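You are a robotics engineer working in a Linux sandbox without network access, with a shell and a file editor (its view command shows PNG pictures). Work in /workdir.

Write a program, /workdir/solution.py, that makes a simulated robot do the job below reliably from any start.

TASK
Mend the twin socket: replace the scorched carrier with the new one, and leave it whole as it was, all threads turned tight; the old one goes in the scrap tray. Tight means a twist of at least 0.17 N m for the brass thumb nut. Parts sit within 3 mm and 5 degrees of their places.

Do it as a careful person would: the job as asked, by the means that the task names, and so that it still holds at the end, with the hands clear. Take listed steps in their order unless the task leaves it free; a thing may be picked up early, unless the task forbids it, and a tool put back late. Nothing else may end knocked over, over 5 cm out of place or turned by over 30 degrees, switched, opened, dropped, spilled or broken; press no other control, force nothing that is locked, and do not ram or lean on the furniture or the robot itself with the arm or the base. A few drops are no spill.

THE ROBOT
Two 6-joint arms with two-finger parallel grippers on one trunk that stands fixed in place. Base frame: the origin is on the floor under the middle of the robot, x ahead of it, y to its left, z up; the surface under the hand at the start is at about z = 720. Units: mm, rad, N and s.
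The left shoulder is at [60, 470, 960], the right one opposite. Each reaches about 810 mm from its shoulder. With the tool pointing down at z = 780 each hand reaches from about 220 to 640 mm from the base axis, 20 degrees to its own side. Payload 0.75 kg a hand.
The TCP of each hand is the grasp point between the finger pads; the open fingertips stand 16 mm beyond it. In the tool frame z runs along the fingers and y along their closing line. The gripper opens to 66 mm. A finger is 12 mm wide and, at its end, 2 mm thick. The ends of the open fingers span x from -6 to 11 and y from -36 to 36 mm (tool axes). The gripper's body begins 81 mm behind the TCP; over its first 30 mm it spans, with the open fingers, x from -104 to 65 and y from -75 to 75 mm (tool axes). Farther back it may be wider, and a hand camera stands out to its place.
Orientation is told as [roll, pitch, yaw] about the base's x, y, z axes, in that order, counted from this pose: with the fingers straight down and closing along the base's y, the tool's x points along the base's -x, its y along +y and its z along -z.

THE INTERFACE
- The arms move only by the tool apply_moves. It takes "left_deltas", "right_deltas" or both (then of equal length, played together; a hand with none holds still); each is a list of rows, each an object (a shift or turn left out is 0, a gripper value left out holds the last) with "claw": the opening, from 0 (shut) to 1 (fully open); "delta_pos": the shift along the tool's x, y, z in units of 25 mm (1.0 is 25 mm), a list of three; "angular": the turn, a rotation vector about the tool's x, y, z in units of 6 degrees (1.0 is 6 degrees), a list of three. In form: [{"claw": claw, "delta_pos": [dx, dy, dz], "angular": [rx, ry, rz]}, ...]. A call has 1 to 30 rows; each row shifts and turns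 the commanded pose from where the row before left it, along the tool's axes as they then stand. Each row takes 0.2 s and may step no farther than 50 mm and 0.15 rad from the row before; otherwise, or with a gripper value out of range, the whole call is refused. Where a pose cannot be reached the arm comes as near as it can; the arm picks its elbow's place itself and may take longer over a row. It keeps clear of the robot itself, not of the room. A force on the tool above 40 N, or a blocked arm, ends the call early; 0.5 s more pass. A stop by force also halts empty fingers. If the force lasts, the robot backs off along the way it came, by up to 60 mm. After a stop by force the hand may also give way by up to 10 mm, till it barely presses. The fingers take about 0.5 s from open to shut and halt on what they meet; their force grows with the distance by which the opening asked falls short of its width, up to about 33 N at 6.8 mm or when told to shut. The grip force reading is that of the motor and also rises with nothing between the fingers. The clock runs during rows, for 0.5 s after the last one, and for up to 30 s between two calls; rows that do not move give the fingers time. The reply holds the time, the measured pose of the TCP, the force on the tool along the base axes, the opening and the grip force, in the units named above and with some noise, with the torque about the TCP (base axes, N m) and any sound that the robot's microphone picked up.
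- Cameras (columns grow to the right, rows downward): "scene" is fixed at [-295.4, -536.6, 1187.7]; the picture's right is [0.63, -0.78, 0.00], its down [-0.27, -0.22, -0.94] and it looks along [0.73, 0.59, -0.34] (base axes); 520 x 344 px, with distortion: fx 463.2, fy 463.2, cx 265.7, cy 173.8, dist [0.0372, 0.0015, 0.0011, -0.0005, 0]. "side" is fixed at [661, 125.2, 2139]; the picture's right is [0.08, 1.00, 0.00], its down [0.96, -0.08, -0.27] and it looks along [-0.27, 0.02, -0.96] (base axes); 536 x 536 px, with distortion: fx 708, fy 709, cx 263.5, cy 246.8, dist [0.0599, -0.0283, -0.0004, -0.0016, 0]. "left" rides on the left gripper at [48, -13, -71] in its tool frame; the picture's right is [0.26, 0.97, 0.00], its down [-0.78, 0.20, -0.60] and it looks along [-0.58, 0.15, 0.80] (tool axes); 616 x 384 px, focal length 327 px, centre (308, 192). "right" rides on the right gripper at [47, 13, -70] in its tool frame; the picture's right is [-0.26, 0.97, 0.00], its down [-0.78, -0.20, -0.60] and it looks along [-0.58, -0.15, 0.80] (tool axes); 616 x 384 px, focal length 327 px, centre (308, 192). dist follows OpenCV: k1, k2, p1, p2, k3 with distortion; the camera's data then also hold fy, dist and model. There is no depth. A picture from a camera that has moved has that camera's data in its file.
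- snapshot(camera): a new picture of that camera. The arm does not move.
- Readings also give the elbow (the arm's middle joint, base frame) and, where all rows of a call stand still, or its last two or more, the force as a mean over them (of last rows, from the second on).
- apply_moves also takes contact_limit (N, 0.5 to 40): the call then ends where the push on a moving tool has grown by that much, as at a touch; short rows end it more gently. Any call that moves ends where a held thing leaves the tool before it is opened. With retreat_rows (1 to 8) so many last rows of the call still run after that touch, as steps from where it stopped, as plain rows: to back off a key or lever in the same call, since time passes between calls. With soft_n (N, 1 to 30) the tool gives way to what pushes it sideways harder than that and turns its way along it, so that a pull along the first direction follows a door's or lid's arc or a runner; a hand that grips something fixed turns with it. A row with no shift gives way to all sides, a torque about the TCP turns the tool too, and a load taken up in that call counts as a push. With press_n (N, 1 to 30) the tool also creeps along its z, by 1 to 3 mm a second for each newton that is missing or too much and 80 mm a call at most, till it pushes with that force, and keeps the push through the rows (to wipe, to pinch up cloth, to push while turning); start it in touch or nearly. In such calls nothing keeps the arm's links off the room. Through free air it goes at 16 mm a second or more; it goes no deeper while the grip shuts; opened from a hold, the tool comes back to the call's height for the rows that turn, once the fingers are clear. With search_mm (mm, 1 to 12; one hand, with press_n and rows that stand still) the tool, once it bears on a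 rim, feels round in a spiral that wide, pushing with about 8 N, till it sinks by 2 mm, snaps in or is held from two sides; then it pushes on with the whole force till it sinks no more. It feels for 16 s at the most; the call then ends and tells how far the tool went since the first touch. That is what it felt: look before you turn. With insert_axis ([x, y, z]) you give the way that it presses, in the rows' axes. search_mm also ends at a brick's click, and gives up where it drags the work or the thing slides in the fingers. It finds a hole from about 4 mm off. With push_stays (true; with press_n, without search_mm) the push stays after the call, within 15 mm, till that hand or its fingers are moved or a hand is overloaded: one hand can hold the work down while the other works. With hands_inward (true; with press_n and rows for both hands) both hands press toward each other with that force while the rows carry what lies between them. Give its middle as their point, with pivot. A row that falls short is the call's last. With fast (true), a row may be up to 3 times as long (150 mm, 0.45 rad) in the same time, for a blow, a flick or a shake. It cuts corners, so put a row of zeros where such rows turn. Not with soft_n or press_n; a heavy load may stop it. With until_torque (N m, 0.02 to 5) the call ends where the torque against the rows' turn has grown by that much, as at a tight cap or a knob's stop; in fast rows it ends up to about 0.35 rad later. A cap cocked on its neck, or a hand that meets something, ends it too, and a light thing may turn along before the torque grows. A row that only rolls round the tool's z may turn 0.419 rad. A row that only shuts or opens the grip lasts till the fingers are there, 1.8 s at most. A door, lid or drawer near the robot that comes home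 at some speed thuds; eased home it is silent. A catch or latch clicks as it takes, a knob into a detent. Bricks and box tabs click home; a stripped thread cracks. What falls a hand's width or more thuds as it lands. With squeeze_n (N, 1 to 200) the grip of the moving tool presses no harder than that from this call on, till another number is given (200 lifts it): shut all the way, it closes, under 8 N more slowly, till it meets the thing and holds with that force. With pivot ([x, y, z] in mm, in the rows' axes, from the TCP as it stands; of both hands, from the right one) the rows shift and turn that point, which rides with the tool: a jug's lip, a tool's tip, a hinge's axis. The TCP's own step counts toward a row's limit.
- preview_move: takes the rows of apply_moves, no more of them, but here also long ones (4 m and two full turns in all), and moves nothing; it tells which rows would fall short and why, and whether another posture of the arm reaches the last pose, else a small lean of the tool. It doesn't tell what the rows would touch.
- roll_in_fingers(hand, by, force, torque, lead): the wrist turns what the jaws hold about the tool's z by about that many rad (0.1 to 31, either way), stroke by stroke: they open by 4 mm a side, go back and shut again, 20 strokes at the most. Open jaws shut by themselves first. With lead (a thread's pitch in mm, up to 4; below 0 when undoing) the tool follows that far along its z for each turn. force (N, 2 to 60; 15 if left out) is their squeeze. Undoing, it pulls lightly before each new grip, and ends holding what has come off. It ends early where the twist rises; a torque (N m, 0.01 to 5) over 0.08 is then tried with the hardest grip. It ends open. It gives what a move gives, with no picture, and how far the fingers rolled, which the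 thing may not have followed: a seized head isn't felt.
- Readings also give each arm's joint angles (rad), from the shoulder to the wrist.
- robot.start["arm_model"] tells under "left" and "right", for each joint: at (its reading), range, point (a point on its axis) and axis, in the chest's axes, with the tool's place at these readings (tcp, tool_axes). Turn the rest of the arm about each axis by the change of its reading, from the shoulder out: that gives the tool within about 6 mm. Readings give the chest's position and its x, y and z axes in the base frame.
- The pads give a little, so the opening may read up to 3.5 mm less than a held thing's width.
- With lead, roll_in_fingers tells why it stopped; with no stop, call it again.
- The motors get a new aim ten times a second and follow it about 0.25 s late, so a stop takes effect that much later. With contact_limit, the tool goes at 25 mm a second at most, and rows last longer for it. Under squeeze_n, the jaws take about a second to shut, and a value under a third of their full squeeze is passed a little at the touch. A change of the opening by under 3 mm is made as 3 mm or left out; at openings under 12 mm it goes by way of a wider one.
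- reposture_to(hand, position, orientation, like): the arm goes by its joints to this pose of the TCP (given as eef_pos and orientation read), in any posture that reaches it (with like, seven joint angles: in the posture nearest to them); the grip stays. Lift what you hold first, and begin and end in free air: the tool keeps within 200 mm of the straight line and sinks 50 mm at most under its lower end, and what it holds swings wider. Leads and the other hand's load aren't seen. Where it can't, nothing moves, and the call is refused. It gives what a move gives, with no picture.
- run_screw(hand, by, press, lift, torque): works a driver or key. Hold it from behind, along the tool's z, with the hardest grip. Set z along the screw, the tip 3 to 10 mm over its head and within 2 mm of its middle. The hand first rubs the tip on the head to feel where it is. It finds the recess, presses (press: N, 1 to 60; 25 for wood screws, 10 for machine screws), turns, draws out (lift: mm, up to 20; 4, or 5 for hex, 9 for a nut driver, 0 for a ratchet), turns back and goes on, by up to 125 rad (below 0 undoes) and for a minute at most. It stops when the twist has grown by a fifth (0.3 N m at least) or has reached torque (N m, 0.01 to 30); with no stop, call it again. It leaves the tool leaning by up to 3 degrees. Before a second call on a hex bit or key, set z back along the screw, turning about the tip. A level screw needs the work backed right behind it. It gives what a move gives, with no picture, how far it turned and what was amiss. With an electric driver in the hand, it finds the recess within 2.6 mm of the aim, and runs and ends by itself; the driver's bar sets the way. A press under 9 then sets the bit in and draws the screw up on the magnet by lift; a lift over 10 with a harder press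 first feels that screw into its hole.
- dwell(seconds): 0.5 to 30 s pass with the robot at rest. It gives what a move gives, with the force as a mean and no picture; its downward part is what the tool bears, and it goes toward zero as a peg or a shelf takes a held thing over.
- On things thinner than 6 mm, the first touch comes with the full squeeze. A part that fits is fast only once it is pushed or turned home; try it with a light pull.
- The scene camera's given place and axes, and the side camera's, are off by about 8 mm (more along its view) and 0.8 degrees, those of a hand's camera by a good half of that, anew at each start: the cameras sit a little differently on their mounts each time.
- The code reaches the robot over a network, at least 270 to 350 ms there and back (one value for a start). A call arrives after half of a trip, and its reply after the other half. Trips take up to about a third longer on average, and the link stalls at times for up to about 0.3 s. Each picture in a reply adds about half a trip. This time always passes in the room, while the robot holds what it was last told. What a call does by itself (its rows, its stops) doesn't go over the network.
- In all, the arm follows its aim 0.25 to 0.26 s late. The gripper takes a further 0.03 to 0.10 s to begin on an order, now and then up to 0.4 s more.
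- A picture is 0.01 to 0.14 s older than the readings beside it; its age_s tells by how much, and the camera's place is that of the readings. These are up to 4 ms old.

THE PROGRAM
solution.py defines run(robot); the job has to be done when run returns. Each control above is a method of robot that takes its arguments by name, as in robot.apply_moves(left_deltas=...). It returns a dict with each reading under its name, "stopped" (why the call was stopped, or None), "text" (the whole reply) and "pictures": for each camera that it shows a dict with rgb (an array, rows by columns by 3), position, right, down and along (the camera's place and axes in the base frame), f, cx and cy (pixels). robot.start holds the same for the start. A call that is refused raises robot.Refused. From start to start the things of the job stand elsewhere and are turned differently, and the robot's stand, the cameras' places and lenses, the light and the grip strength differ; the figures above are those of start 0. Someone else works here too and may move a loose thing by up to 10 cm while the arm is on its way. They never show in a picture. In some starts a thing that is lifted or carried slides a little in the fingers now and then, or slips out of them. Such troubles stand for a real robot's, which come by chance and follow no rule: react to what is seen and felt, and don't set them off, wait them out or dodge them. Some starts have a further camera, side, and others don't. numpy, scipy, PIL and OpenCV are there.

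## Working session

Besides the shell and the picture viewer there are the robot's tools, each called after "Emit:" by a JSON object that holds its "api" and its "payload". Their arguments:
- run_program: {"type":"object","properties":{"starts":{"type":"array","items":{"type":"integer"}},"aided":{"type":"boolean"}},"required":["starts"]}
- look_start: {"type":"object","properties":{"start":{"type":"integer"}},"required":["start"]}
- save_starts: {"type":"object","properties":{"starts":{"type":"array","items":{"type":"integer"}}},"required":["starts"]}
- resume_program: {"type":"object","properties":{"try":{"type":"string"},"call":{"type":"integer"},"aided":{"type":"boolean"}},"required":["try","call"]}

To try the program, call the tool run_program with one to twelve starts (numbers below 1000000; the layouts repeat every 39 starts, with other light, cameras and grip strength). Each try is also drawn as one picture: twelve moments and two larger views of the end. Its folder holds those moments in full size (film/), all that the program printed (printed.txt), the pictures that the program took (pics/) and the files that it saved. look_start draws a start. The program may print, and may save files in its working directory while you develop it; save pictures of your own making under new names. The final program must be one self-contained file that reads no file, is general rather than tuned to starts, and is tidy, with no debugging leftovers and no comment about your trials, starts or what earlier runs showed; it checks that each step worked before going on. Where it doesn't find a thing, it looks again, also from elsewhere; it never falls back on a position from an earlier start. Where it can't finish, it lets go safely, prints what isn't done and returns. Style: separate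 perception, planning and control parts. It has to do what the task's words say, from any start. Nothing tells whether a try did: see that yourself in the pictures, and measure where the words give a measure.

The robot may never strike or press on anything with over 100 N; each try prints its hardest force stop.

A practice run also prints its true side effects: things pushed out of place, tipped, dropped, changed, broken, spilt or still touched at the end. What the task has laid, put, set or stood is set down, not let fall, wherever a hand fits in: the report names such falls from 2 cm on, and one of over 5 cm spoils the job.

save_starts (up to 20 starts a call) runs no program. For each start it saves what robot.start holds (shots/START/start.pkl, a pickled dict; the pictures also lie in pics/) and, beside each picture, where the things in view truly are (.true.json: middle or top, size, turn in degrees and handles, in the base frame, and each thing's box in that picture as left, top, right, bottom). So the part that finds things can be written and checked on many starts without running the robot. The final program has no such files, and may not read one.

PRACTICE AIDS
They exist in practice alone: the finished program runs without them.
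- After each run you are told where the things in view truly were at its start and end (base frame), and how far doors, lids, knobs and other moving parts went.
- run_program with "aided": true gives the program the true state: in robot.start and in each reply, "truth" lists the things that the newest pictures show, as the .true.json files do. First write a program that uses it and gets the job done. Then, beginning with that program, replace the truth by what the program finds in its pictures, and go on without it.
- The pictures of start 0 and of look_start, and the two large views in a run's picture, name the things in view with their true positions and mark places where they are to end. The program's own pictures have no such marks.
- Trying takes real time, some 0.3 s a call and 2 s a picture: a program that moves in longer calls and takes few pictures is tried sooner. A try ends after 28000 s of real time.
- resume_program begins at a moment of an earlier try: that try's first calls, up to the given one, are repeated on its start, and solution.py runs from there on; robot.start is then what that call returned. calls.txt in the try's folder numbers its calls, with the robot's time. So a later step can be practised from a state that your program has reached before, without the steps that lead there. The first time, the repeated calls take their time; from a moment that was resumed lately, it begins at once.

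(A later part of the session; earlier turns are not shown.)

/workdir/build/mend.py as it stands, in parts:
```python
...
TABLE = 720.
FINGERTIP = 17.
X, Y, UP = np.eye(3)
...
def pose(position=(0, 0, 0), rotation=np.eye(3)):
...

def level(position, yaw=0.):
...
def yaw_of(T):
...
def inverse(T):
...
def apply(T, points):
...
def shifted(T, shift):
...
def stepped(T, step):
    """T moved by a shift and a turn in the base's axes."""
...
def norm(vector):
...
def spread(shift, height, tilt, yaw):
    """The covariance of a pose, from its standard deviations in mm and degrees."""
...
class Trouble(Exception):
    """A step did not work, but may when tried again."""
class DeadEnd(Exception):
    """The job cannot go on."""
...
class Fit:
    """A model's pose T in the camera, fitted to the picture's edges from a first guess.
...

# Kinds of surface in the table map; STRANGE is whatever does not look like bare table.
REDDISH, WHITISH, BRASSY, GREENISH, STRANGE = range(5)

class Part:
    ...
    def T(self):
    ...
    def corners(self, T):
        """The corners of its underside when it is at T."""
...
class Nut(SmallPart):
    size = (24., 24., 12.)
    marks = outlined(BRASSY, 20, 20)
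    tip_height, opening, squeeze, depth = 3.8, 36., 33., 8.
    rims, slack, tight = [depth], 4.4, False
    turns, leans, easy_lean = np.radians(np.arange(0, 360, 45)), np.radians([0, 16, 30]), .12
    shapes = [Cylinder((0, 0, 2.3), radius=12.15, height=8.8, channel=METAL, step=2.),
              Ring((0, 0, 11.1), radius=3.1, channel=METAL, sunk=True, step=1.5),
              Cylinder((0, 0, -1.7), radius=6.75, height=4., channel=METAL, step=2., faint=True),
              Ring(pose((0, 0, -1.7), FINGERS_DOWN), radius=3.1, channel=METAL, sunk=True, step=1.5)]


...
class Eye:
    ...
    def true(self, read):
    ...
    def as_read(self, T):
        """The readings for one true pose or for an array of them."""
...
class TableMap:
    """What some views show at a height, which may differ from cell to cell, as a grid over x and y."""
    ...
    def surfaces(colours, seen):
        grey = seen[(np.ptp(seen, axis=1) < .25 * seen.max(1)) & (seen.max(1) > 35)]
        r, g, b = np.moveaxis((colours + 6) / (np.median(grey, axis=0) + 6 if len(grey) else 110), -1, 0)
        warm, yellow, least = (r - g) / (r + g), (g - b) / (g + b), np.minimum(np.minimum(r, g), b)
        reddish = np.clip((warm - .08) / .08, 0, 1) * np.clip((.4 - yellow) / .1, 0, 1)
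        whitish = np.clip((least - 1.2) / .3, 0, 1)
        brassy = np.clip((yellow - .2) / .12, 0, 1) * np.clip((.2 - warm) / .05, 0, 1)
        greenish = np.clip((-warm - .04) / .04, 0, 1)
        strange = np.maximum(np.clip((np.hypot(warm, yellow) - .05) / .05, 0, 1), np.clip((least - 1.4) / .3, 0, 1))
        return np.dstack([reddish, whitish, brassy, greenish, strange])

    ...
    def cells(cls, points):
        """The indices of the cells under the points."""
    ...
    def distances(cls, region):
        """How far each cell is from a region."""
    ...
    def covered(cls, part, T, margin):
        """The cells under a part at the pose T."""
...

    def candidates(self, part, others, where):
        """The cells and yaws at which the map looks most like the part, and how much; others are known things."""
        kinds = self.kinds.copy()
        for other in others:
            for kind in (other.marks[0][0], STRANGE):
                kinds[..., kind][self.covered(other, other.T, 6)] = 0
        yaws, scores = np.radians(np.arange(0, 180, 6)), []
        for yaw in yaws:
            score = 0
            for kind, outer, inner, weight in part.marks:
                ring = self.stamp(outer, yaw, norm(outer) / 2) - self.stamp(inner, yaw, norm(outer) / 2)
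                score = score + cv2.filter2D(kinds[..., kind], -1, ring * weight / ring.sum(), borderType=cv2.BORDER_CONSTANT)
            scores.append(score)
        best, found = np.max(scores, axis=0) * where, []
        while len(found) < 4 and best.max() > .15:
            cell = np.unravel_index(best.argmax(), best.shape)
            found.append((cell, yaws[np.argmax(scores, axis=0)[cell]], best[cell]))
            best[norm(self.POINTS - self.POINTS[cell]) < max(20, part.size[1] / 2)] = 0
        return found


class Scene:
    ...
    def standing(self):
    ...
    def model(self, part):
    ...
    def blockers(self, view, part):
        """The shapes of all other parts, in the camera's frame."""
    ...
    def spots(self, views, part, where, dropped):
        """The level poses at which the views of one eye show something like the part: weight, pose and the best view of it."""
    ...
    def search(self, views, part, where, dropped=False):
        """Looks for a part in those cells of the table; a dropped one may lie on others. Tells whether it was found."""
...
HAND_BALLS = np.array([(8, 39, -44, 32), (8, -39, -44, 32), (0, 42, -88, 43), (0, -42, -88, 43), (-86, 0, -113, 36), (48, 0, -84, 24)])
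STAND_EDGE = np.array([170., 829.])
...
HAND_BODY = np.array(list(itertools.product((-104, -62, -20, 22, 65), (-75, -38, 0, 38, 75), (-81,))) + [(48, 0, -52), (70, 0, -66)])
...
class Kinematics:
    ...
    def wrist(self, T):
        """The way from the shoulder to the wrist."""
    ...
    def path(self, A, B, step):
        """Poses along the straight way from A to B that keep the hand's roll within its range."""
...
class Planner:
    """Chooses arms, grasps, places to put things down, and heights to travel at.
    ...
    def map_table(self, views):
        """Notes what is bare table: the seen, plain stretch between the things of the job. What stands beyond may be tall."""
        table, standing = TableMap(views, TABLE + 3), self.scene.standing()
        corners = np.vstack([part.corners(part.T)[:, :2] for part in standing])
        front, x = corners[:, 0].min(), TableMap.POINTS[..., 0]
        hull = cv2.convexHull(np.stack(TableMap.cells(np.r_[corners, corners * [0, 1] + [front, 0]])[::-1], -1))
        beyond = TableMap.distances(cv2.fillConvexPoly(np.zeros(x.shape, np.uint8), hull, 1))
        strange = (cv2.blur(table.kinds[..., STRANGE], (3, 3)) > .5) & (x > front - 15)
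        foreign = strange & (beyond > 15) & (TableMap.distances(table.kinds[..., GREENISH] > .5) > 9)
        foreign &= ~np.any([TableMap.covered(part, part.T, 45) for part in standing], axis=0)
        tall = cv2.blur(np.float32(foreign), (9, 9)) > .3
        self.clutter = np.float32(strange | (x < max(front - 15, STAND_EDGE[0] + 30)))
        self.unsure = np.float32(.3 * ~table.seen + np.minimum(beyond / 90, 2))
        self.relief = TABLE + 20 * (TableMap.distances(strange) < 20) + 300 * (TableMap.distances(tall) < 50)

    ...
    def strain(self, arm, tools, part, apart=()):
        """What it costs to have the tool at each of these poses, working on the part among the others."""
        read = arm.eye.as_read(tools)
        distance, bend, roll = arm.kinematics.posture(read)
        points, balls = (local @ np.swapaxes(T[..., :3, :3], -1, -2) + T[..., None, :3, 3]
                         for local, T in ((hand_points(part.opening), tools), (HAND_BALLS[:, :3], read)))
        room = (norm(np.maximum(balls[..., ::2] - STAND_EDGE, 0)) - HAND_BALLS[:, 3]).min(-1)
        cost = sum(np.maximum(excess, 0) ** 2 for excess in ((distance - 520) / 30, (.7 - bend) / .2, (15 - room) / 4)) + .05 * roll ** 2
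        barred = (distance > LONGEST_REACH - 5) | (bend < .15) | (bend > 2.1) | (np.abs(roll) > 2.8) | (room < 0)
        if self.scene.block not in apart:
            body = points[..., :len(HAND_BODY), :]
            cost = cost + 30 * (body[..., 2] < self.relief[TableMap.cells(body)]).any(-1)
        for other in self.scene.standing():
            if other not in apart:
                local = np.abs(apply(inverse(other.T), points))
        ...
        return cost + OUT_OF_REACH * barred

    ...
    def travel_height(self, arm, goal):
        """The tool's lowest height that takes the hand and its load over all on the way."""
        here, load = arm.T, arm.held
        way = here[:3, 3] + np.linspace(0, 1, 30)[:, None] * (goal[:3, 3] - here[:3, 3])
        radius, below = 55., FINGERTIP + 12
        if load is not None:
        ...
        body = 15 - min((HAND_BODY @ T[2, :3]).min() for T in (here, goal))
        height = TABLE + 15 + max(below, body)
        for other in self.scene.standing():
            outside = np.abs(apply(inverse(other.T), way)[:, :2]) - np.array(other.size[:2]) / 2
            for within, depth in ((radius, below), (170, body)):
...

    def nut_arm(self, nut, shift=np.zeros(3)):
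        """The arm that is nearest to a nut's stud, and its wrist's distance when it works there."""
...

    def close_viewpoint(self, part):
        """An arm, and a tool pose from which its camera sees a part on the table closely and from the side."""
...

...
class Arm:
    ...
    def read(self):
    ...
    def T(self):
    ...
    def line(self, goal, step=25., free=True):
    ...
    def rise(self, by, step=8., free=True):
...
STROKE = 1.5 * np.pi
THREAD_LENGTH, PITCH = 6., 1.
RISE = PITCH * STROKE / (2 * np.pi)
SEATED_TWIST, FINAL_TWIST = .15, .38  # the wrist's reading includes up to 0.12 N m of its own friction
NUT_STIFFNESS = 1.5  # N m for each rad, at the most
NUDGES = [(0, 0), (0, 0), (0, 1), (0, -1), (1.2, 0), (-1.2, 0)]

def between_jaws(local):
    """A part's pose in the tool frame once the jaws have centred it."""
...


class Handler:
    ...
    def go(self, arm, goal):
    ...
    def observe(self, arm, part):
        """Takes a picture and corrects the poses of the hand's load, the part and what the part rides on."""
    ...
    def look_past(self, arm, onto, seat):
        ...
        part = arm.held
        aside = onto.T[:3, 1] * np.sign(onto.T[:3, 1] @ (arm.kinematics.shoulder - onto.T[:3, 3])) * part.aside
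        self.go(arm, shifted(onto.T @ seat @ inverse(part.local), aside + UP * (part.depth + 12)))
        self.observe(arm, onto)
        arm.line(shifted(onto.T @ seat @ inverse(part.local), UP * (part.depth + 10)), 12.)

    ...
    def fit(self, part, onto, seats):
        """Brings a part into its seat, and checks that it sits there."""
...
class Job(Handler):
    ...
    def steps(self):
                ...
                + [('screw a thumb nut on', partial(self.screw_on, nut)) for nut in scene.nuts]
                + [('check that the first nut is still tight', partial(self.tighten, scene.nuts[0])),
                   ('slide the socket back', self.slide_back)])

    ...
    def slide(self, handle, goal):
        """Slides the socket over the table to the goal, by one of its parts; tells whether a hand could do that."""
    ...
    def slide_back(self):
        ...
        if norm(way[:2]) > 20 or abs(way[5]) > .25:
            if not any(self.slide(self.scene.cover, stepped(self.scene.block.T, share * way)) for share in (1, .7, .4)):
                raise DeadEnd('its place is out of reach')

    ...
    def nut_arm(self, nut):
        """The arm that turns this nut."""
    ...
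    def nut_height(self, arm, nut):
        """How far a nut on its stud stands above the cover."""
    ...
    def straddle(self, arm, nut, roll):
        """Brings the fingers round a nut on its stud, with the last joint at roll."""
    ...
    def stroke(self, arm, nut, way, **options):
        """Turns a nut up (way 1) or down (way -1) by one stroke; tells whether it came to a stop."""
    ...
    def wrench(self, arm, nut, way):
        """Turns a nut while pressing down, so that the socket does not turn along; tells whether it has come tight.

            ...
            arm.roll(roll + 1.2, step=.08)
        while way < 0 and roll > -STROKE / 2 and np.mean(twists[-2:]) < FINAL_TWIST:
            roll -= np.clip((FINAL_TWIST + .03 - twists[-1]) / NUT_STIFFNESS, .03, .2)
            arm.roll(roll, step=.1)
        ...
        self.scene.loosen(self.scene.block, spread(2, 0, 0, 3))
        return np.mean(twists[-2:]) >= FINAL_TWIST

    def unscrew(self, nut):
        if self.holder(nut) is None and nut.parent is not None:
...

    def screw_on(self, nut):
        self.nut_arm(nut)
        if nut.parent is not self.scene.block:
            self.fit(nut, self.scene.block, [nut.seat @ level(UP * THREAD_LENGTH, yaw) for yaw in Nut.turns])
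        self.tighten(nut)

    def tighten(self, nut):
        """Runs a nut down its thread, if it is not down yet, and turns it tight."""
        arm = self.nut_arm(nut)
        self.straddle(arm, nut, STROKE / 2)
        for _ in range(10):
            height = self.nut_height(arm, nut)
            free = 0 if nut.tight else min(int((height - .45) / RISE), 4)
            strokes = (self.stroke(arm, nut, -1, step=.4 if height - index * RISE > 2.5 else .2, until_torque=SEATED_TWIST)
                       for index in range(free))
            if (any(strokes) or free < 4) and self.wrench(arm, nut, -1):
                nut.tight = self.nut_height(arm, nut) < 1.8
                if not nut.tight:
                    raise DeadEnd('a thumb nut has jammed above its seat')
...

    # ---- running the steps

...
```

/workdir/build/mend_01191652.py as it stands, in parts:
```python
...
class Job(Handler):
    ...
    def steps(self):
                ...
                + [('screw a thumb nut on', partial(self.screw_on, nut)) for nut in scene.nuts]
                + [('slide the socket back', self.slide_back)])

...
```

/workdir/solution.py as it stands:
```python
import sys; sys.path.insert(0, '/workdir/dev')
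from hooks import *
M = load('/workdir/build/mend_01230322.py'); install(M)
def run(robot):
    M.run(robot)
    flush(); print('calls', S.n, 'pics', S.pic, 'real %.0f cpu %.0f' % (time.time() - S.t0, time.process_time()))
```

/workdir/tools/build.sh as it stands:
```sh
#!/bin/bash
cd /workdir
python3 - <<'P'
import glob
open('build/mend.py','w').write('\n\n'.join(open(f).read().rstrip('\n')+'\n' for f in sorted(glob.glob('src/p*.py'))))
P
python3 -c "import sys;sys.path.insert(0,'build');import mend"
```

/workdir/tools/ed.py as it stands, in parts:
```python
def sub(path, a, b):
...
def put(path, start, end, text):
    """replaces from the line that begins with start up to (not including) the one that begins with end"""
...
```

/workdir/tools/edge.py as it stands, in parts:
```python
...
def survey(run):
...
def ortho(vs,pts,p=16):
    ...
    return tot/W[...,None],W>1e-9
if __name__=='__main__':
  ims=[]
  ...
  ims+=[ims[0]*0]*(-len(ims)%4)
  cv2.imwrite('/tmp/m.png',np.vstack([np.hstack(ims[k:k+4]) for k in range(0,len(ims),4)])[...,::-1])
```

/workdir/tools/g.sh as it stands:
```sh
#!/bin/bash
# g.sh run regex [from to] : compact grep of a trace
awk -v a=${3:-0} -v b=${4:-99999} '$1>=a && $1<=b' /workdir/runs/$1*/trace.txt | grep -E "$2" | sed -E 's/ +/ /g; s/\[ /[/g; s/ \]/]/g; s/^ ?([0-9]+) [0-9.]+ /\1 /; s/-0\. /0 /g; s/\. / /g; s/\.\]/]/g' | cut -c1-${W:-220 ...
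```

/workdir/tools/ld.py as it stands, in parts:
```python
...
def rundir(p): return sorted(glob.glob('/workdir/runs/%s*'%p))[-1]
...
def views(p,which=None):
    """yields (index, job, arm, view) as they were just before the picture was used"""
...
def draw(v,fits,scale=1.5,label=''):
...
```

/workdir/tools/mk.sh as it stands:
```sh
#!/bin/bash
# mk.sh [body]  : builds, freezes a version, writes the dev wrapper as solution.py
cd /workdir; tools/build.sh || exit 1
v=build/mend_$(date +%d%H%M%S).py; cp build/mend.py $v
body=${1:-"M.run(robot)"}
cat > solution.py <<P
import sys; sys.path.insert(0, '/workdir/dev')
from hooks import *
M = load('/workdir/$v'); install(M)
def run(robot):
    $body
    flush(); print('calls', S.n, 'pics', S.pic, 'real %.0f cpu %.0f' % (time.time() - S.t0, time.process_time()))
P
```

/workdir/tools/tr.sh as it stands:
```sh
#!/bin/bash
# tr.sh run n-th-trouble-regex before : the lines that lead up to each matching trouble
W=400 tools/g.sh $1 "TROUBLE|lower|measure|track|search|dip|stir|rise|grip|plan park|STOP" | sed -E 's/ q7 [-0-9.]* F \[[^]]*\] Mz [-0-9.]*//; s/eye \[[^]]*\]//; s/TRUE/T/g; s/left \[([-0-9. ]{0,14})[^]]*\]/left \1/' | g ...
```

View /workdir/runs/032_start68/film.png

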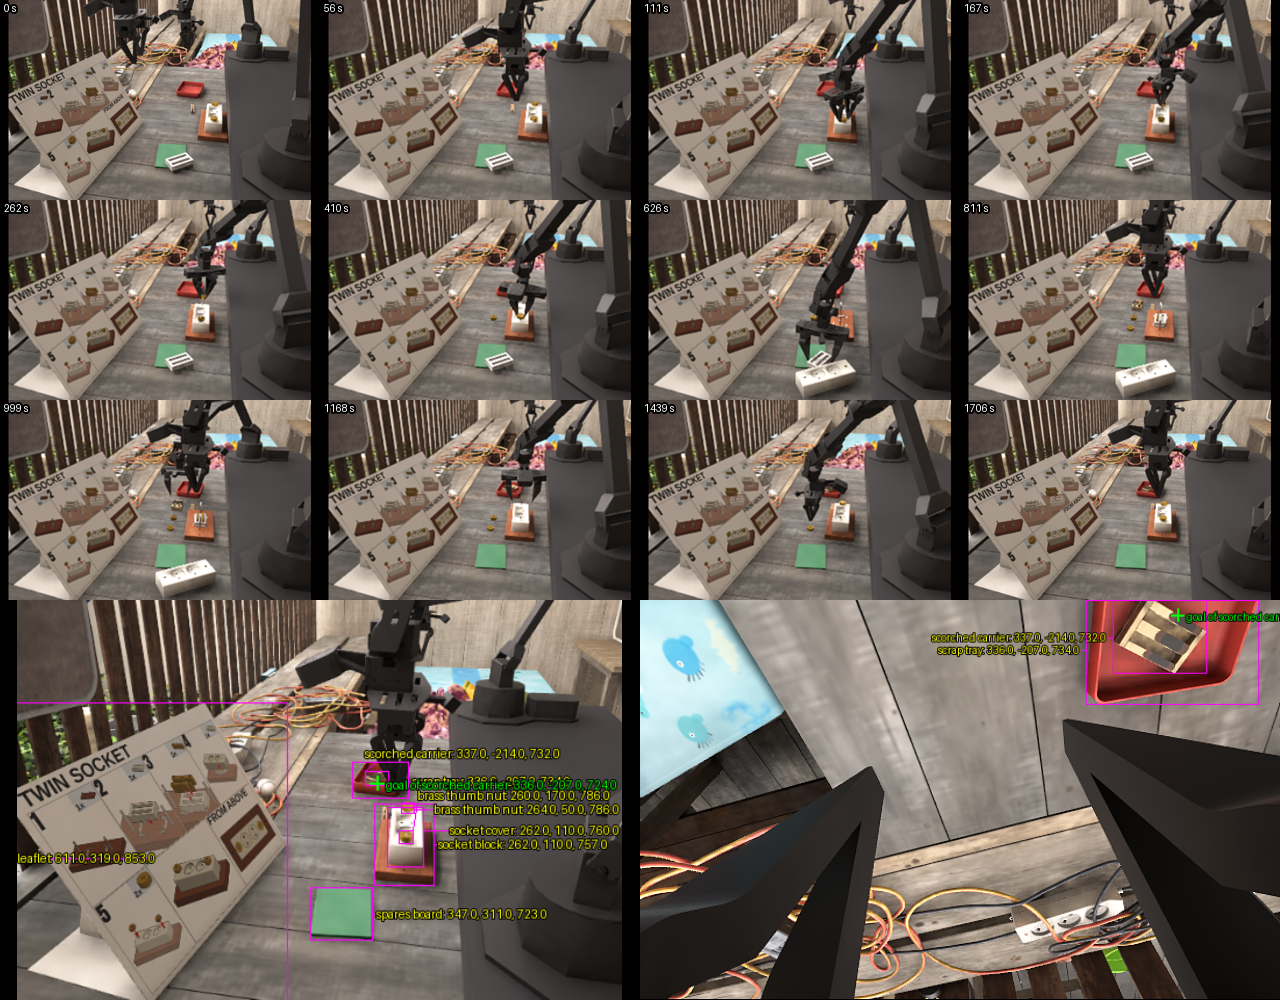

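```bash
cd /workdir; cp -r src /tmp/src_032; python3 - <<'E'
exec(open('tools/ed.py').read())
# 1. tightening
sub('p5','''SEATED_TWIST, FINAL_TWIST = .15, .38  # the wrist's reading includes up to 0.12 N m of its own friction
''','''SEATED_TWIST, SLIP_TWIST, FINAL_TWIST = .15, .31, .35  # the wrist's reading includes up to 0.12 N m of its own friction
''')
sub('p5','''def between_jaws(local):''','''def is_tight(twists):
    """Whether a row of readings shows the final twist, or a twist at which the hardest grip begins to slip."""
    return np.mean(twists[-2:]) >= FINAL_TWIST or max(twists) >= max(SLIP_TWIST, twists[-1] + .1)


def between_jaws(local):''')
sub('p5','''        while way < 0 and roll > -STROKE / 2 and np.mean(twists[-2:]) < FINAL_TWIST:
            roll -= np.clip((FINAL_TWIST + .03 - twists[-1]) / NUT_STIFFNESS, .03, .2)''','''        while way < 0 and roll > -STROKE / 2 and not is_tight(twists) and arm.width > nut.size[1] - 3:
            roll -= np.clip((FINAL_TWIST + .05 - twists[-1]) / NUT_STIFFNESS, .03, .2)''')
sub('p5','''        return np.mean(twists[-2:]) >= FINAL_TWIST

    def unscrew''','''        return is_tight(twists)

    def unscrew''')
sub('p5','''                + [('check that the first nut is still tight', partial(self.tighten, scene.nuts[0])),
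                   ('slide the socket back', self.slide_back)])''','''                + [('slide the socket back', self.slide_back)])''')
put('p5','    def screw_on(self, nut):','    # ---- running the steps','''    def screw_on(self, nut):
        """Sets a nut on its stud, runs it down the thread and turns it tight."""
        arm = self.nut_arm(nut)
        if nut.parent is not self.scene.block:
            self.fit(nut, self.scene.block, [nut.seat @ level(UP * THREAD_LENGTH, yaw) for yaw in Nut.turns])
        self.straddle(arm, nut, STROKE / 2)
        for _ in range(10):
            height = self.nut_height(arm, nut)
            free = min(int((height - .45) / RISE), 4)
            strokes = (self.stroke(arm, nut, -1, step=.4 if height - index * RISE > 2.5 else .2, until_torque=SEATED_TWIST)
                       for index in range(free))
            if (any(strokes) or free < 4) and self.wrench(arm, nut, -1):
                if self.nut_height(arm, nut) > 1.8:
                    raise DeadEnd('a thumb nut has jammed above its seat')
                return arm.rise(25)
        raise Trouble('a thumb nut does not come tight')

''')
sub('p2','rims, slack, tight = [depth], 4.4, False','rims, slack = [depth], 4.4')
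# 2. the table's edge
sub('p2','''# Kinds of surface in the table map; STRANGE is whatever does not look like bare table.
REDDISH, WHITISH, BRASSY, GREENISH, STRANGE = range(5)''','''# Kinds of surface in the table map; STRANGE is whatever does not look like bare table, and SHADE is plain brightness.
REDDISH, WHITISH, BRASSY, GREENISH, STRANGE, SHADE = range(6)''')
sub('p2','return np.dstack([reddish, whitish, brassy, greenish, strange])','return np.dstack([reddish, whitish, brassy, greenish, strange, colours.mean(-1)])')
sub('p2','''    def candidates(self, part, others, where):''','''    def near_edge(self, inside, span):
        """The x at which the table ends toward the robot, going by its shade, from an x that lies on it and over a span of y."""
        x, y = self.POINTS[:, 0, 0], self.POINTS[0, :, 1]
        plain = self.seen & (self.kinds[..., STRANGE] < .5) & (y > min(span)) & (y < max(span))
        shades = np.array([np.median(row[keep]) if keep.sum() > 20 else 0 for row, keep in zip(self.kinds[..., SHADE], plain)])
        table = np.median(shades[np.abs(x - inside - 30) < 30])
        return max(x[(x < inside) & (np.abs(shades - table) >= .2 * table)], default=x[0])

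    def candidates(self, part, others, where):''')
sub('p2','''            for kind in (other.marks[0][0], STRANGE):
                kinds[..., kind][self.covered(other, other.T, 6)] = 0
''','''            covered = self.covered(other, other.T, 6)
            kinds[covered, STRANGE] *= 1 - kinds[covered][:, [REDDISH, WHITISH]].max(1)
            kinds[covered, other.marks[0][0]] = 0
''')
put('p3','        front, x = corners[:, 0].min()','        foreign = strange &','''        front, x = corners[:, 0].min(), TableMap.POINTS[..., 0]
        front = min(front - 15, table.near_edge(front, corners[:, 1]) + 20)
        hull = cv2.convexHull(np.stack(TableMap.cells(np.r_[corners, corners * [0, 1] + [front, 0]])[::-1], -1))
        beyond = TableMap.distances(cv2.fillConvexPoly(np.zeros(x.shape, np.uint8), hull, 1))
        strange = (cv2.blur(table.kinds[..., STRANGE], (3, 3)) > .5) & (x > front)
        strange |= (TableMap.distances(strange) < 15) & (table.kinds[..., SHADE] < .6 * np.median(table.kinds[beyond == 0, SHADE]))
''')
sub('p3','(x < max(front - 15, STAND_EDGE[0] + 30))','(x < max(front, STAND_EDGE[0] + 30))')
# 3. travel height along the real way
put('p3','        here, load = arm.T, arm.held\n        way =','        height = TABLE + 15','''        way = np.array([arm.T] + [arm.eye.true(T) for T in arm.kinematics.path(arm.read, arm.eye.as_read(goal), 20.)])
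        radius, below, load = 55., FINGERTIP + 12, arm.held
        if load is not None:
            radius = max(radius, norm(np.array(load.size[:2])) / 2 + 15)
            below = max(-(way[:, 2, :3] @ load.corners(load.local).T).min(), FINGERTIP)
        body = 15 - (way[:, 2, :3] @ HAND_BODY.T).min()
''')
sub('p3','outside = np.abs(apply(inverse(other.T), way)[:, :2])','outside = np.abs(apply(inverse(other.T), way[:, :3, 3])[:, :2])')
# 4. looking past the load
sub('p3','''        room = (norm(np.maximum(balls[..., ::2] - STAND_EDGE, 0)) - HAND_BALLS[:, 3]).min(-1)
''','''        room = np.minimum((norm(np.maximum(balls[..., ::2] - STAND_EDGE, 0)) - HAND_BALLS[:, 3]).min(-1),
                          (points[..., ::2] - STAND_EDGE).max(-1).min(-1) - 2)
''')
sub('p3','''    def close_viewpoint(self, part):''','''    def beside(self, arm, tool, across):
        """The better of the two poses that lie so far to either side of a tool pose."""
        return min((shifted(tool, side * across) for side in (-1, 1)),
                   key=lambda T: self.strain(arm, T, arm.held) + .01 * norm(arm.kinematics.wrist(T)))

    def close_viewpoint(self, part):''')
put('p5','        aside = onto.T[:3, 1] * np.sign','        self.observe(arm, onto)\n        arm.line(shifted(onto.T @ seat @ inverse(part.local), UP * (part.depth + 10))','''        above = shifted(onto.T @ seat @ inverse(part.local), UP * (part.depth + 12))
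        self.go(arm, self.planner.beside(arm, above, onto.T[:3, 1] * part.aside))
''')
# 5. sliding back
sub('p5','''            if not any(self.slide(self.scene.cover, stepped(self.scene.block.T, share * way)) for share in (1, .7, .4)):
                raise DeadEnd('its place is out of reach')''','''            slid = any(self.slide(self.scene.cover, stepped(self.scene.block.T, share * way)) for share in (1, .7, .4))
            if not slid and norm(way[:2]) > 50:
                raise DeadEnd('its place is out of reach')''')
E
tools/build.sh; cat > tools/edge2.py <<'E'
exec(open('tools/edge.py').read().split("if __name__")[0])
ims=[]
for run in sys.argv[1:]:
    job,vs,edge=survey(run);P=Planner(job.scene,job.arms);P.map_table(vs);t=TableMap(vs,723.);c=np.vstack([p.corners(p.T)[:,:2] for p in job.scene.standing()])
    print(run[-2:],'true %d seen %d front %d |'%(edge,t.near_edge(c[:,0].min(),c[:,1]),c[:,0].min()),end=' ')
    im=np.uint8(ortho(vs,np.dstack([TableMap.POINTS,np.full(P.clutter.shape,723.)]))[0]).copy()
    for g,col in((P.relief>900,(255,0,255)),(P.unsure>.35,(0,255,255)),(P.clutter>0,(255,255,0))): cv2.drawContours(im,cv2.findContours(g.astype(np.uint8),cv2.RETR_LIST,1)[0],-1,col,1)
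    cv2.putText(im,run[-2:],(24,14),0,.5,(255,255,0),1);ims.append(im[:170,20:])
ims+=[ims[0]*0]*(-len(ims)%4)
cv2.imwrite('/tmp/m.png',np.vstack([np.hstack(ims[k:k+4]) for k in range(0,len(ims),4)])[...,::-1])
E
python3 tools/edge2.py $(ls runs | grep -E '^(027|029|032)' | grep -v -E '027_start(0|6|29|33)')
```

```text
19 true 300 seen 303 front 331 | 20 true 150 seen 201 front 213 | 21 true 150 seen 198 front 208 | 24 true 200 seen 198 front 285 | t0 true 150 seen 168 front 260 | 13 true 250 seen 249 front 286 | 15 true 150 seen 168 front 198 | 25 true 150 seen 192 front 227 | 29 true 150 seen 120 front 167 | 33 true 250 seen 255 front 335 | 36 true 200 seen 213 front 220 | t4 true 150 seen 189 front 192 | t6 true 150 seen 180 front 181 | t7 true 250 seen 243 front 305 | 43 true 150 seen 189 front 190 | 45 true 150 seen 180 front 181 | 46 true 250 seen 285 front 305 | 51 true 250 seen 234 front 345 | 55 true 200 seen 189 front 325 | 56 true 250 seen 246 front 279 | 62 true 200 seen 180 front 210 | 65 true 150 seen 186 front 205 | 68 true 150 seen 156 front 166 | 75 true 200 seen 210 front 217 | 
```

View /tmp/m.png

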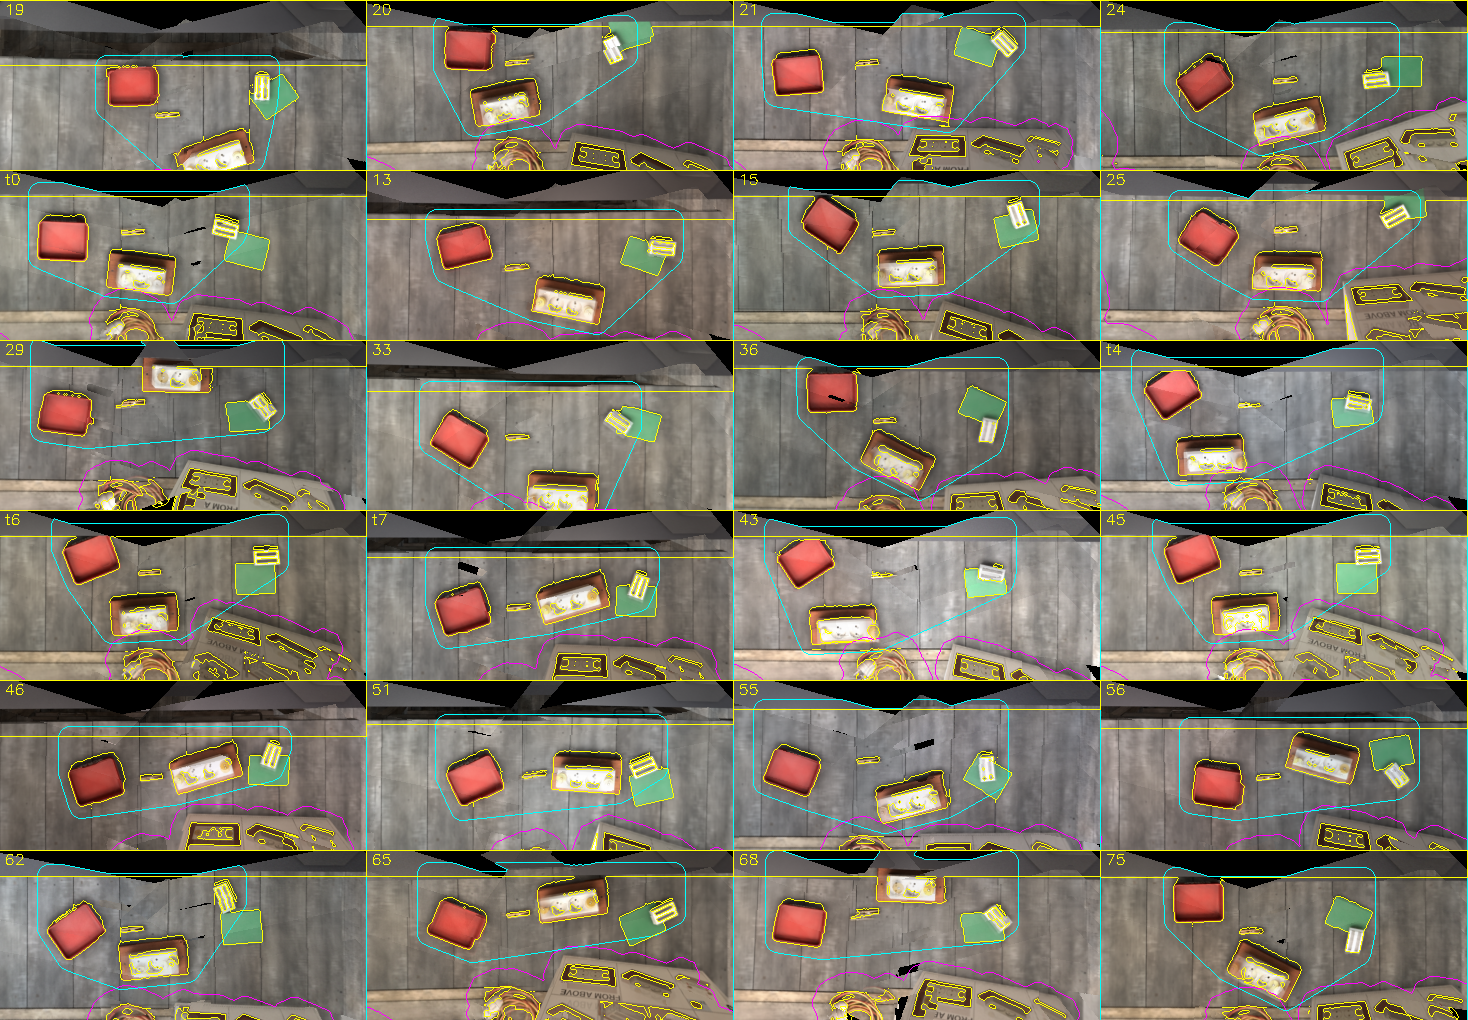

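```bash
cd /workdir; W=150 tools/g.sh 032_start62 'look|search|grip|rise|lower' 300 330 | sed -E 's/q7.*Mz//' | head; python3 - <<'E'
exec(open('tools/ld.py').read())
L=open(rundir('032_start62')+'/trace.txt').read().split('\n')
i0=int([l for l in L if ' look ' in l and int(l.split()[0])>319][0].split()[3])
ims=[]
for i,j,a,v in views('032_start62',[i0,i0+1,i0+2]):
    sc=j.scene;p=sc.old;near=norm(TableMap.POINTS-p.T[:2,3])<140
    print([(round(w,2),T[:3,3]) for w,T,_ in sc.spots([v],p,near,True)])
    print(i,sc.search([v],p,near,True),p.T[:3,3],np.degrees(yaw_of(p.T)))
    ims.append(draw(v,[Fit(v,sc.model(p),inverse(v.camera)@p.T,inverse(v.camera)@p.T,spread(1,1,1,1),sc.blockers(v,p))],1.))
cv2.imwrite('/tmp/m.png',np.hstack(ims)[...,::-1])
E
```

```text
300 look 33 l at [426.4 26.2 807.4]  -0.09 w 65.9
306 look 34 l at [426 26.9 778.8]  -0.04 w 65.9
309 lower 3 left [-1.3 -0.6 -1 -1.5 1 -2.6] l at [424.9 25.6 759.5]  0.08 w 65.9 
314 grip 0 l at [425.9 26.2 761.3]  0.03 w 41.6
316 rise 14 l at [424.7 28.7 769.8]  -0.07 w 41.6 TRUE [431, 31, 757] y-80 t1 err [-5.9 -5.1 -0] -0.2
317 look 35 l at [424.7 28.7 769.8]  -0.07 w 41.6
320 grip 66.0 l at [426.1 27.4 830.1]  -0.03 w 65.9
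321 rise 7 l at [426.4 28.1 836.4]  0.10 w 65.9 
323 look 36 l at [378.8 83.9 931.3]  0.03 w 65.9
323 search scorched carrier FAIL 0.60/186 d [0 0 0 0 0 0] local [426.7 24.1 720] TRUE [431, 32, 752] y-80 t5 err [-4.3 -7.9 -23.5] -0.6
[(np.float32(1.06), array([417.,  24., 740.])), (np.float32(0.9), array([414.,  48., 740.])), (np.float32(0.86), array([396.,  36., 740.])), (np.float32(0.83), array([435.,  42., 740.]))]
36 True [419.6  20.4 736.8] 97.86508834618283
[(np.float32(1.1), array([411.,  21., 740.])), (np.float32(0.95), array([396.,  36., 740.])), (np.float32(0.92), array([423.,  39., 740.])), (np.float32(0.89), array([357., -24., 720.]))]
37 False [426.7  24.1 720. ] 99.40606582616171
[(np.float32(1.05), array([417.,  30., 740.])), (np.float32(0.98), array([414.,  51., 740.])), (np.float32(0.92), array([435.,  48., 740.])), (np.float32(0.88), array([396.,  39., 740.]))]
38 True [418.6  28.4 736.4] 98.24997526977673
```

View /tmp/m.png

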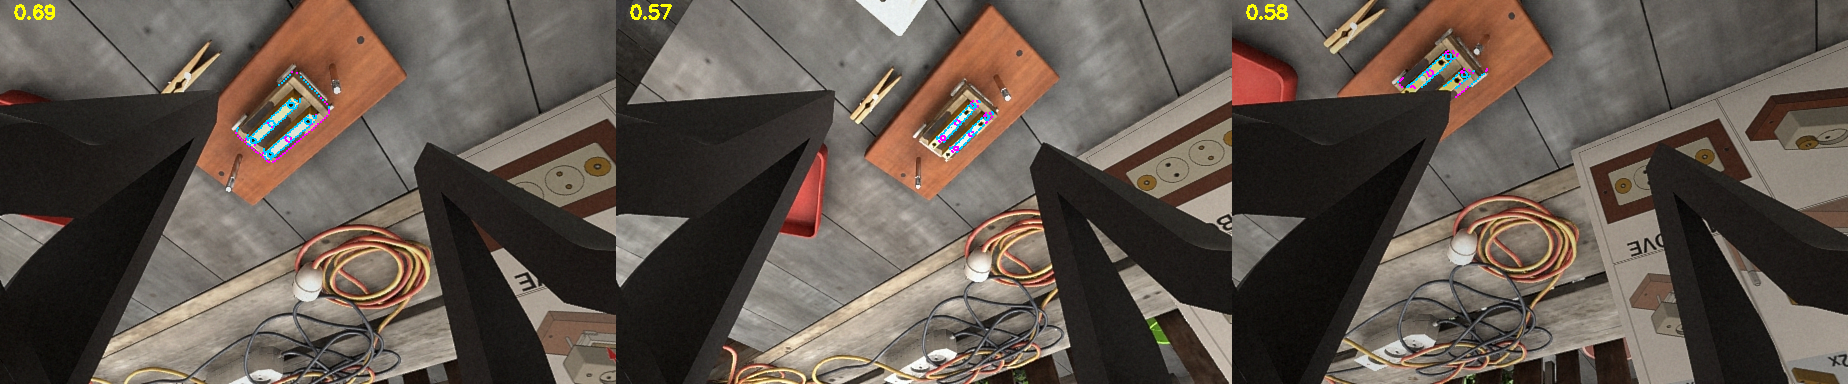

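```bash
cd /workdir; W=175 tools/tr.sh 032_start65 'did not go in' 16; echo; W=175 tools/tr.sh 032_start65 'not right' 8;  echo; W=175 tools/tr.sh 032_start68 'not right' 8; echo;  W=175 tools/tr.sh 032_start68 'did not shut' 7 1 3
```

```text
273 track new carrier ok 0.97/200 d [1.2 -1 0.6 -0.3 0.4 -0.3]  T [312, 462, 734] y111 t8 err [-0.8 1.3 -3.6] 1.0
275 track new carrier ok 0.93/200 d [0.2 0.5 0 0.6 -0.1 0.2]  T [312, 462, 734] y111 t8 err [-1.3 1.4 -3.6] 1.2
283 lower 3 left 0.7 -0.3 0.1 - l at [311.6 461.6 742.7] w 65.5 
286 grip 0 l at [311.8 462.2 742.9] w 41.7
287 rise 12 l at [311.5 462.4 754.2] w 41.7 T [313, 463, 745] y111 t8 err [-1.8 0.9 -3.3] 1.5
288 measure new carrier ok 0.89/184 d [-0.3 -0.2 0.5 0 0.3 -0.3] local [-2.8 0.2 20.2] T [313, 463, 745] y111 t8 err [-1.6 0.9 -2.8] 1.1
289 rise 80 l at [313.7 461.7 834.6] w 41.7 T [315, 463, 825] y111 t8 err [-1.3 0.2 -2.4] 1.1
293 rise 47 l at [274.2 184.6 828.2] w 41.7 T [278, 188, 816] y99 t2 err [-4 -0.3 0.5] 0.5
296 measure new carrier ok 0.92/195 d [1.2 -0.2 -7.5 0.1 -3.9 0.1] local [-3.7 0.2 27.7] T [233, 182, 762] y99 t4 err [-4.3 -0.3 -3.1] 0.7
296 track socket ok 0.82/100 d [-1.7 0.6 0 0 0 0.4]  T [277, 182, 757] y-81 t0 err [-4.1 4.7 0] 0.7
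298 measure new carrier ok 0.92/195 d [0.1 -0.5 0.2 0.1 0 -0] local [-3.5 0.5 27.5] T [277, 181, 766] y99 t1 err [-2.4 4.1 0.4] 0.6
298 track socket ok 0.88/99 d [-0.1 -0.2 0 0 0 -0.5]  T [277, 182, 757] y-81 t0 err [-3.8 4.7 0] 0.2
301 dip [0.3 0.2 5.4 0 0 -0] Fz 11 T [276, 183, 755] y99 t0 er
302 stir [1.6 1.3 4.9 0.2 -0.4 -0.3] Fz 12 T [275, 184, 754] y98 t0 er T [277, 182, 757] y-8
303 stir [2.3 1.4 4.6 0.2 -0.6 -0.3] Fz 12 T [274, 184, 754] y98 t0 er T [277, 182, 757] y-8
304 rise 7 l at [270.8 187.2 779.7] w 41.3 T [274, 186, 762] y98 t0 err [-3.1 4 -1.4] 1.0
304 !!! TROUBLE the new carrier did not go in

399 dip [2.9 0 5.5 -0.2 -1.5 0.1] Fz 4 T [284, 188, 765] y-79 t2 e
401 lower 2 left 0.8 -1.7 2 -6. l at [282 188.7 775.5] w 7.0 T [285, 186, 761] y-79 t5 err [-3.3 6.1 -0.7] -0.3
402 stir [-0.1 -0.7 1.9 0 -0.2 0.1] Fz 14 T [285, 186, 761] y-79 t5 e T [276, 183, 757] y-8
403 stir [-0.4 -0.6 1.5 -0.1 0 0.1] Fz 14 T [285, 185, 761] y-79 t5 e T [276, 183, 757] y-8
405 grip 14.5 l at [282.1 187.4 775.4] w 14.0
406 rise 24 l at [282.7 186.5 799.3] w 14.0 
407 track socket ok 0.68/343 d [-0.4 -0.1 0 0 0 -0.2]  T [276, 183, 757] y-81 t0 err [-3.7 5.7 0.1] 0.3
407 measure contact bar ok 0.76/103 d [0.2 -0.6 1.6 -1.8 -3.6 -0.2] local [0.2 -10.1 9.6] T [285, 185, 761] y-80 t5 err [-3.1 5.6 -1.2] 0.5
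407 !!! TROUBLE the contact bar is not right in its seat

499 stir [0.4 -0.3 8.2 0 -0.3 -0.2] Fz 8 T [261, 110, 768] y-88 t2 e T [271, 111, 757] y-8
504 lower 5 left 1.7 -2.9 2.5 - l at [260.2 114.8 779.7] w 7.0 T [263, 106, 763] y-88 t10 err [-1.7 9.2 -2.8] 0.2
505 stir [-0.3 -1.3 1.8 -0.1 0 0] Fz 11 T [262, 109, 763] y-88 t9 e T [271, 111, 757] y-8
506 stir [-0.5 -1.6 1.7 -0.2 0 -0] Fz 10 T [262, 109, 763] y-88 t9 e T [271, 111, 757] y-8
508 grip 14.5 l at [259.9 116.9 779.1] w 14.0
509 rise 24 l at [260.7 116.4 802.6] w 14.0 
510 track socket ok 0.59/230 d [-0.7 -0.2 0 0 0 -0]  T [271, 111, 757] y-88 t0 err [-1.4 7.3 0.1] -0.6
510 measure contact bar ok 0.78/83 d [-1.4 1.2 5.8 4.3 6.8 -0.1] local [-1.4 10.7 13.8] T [263, 109, 763] y-88 t9 err [-3.1 8.1 0.4] 0.2
510 !!! TROUBLE the contact bar is not right in its seat

306 rise 64 l at [372.7 -24.6 839.9] w 56.6 
310 grip 66.0 l at [320.9 358.5 793.4] w 65.5
311 track new carrier ok 0.92/207 d [-3.3 -0.1 1.4 -3.2 2.8 0.1]  T [317, 350, 734] y-142 t0 err [1 9.2 -0.1] -1.1
317 track new carrier ok 0.91/197 d [-0.3 0.3 0.1 1.3 0.2 0.1]  T [317, 350, 734] y-142 t0 err [0.8 9.1 -0] -1.0
324 lower 3 left 1.4 -0.4 1.5 - l at [318.8 357.3 747.5] w 65.5 
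329 grip 0 l at [318.3 357.4 746] w 44.9
330 grip 66.0 l at [318.8 356.6 746] w 65.9
330 !!! TROUBLE the fingers did not shut on the new carrier
331 rise 53 l at [321.7 355.1 799.1] w 65.9 
334 grip 66.0 l at [317.5 356.1 794.6] w 65.9
335 track new carrier ok 0.96/200 d [-2.8 -2.2 -0.1 -0.3 -0.1 23.3]  T [316, 347, 734] y-119 t0 err [0.9 8.6 -0] -0.7
```

```bash
cd /workdir; tools/mk.sh; python3 tools/park.py 032_start55 032_start51 032_start46 032_start62 032_start56 032_start68
```

```text
032_start55 l2/0 l0/0 l0/1 l0/0 | new 0 bar 0 bar 1 scrap 0 cover 1 nut 2 nut 0 (3s)
032_start51 l0/0 l0/2 l0/2 l0/0 | new 4 bar 0 bar 0 scrap 1 cover 2 nut 0 nut 2 (2s)
032_start46 l0/0 l0/4 l0/1 l0/4 | new 1 bar 3 bar 5 scrap 0 cover 1 nut 0 nut 5 (2s)
032_start62 r2/1 l0/0 l1/0 l1/1 | new 3 bar 2 bar 3 scrap 0 cover 1 nut 4 nut 0 (3s)
032_start56 l0/0 l0/0 l0/2 l0/4 | new 0 bar 3 bar 2 scrap 6 cover 1 nut 0 nut 0 (2s)
032_start68 l0/0 l0/0 l0/3 l0/5 | new 1 bar 3 bar 3 scrap 0 cover 1 nut 0 nut 0 (3s)
```

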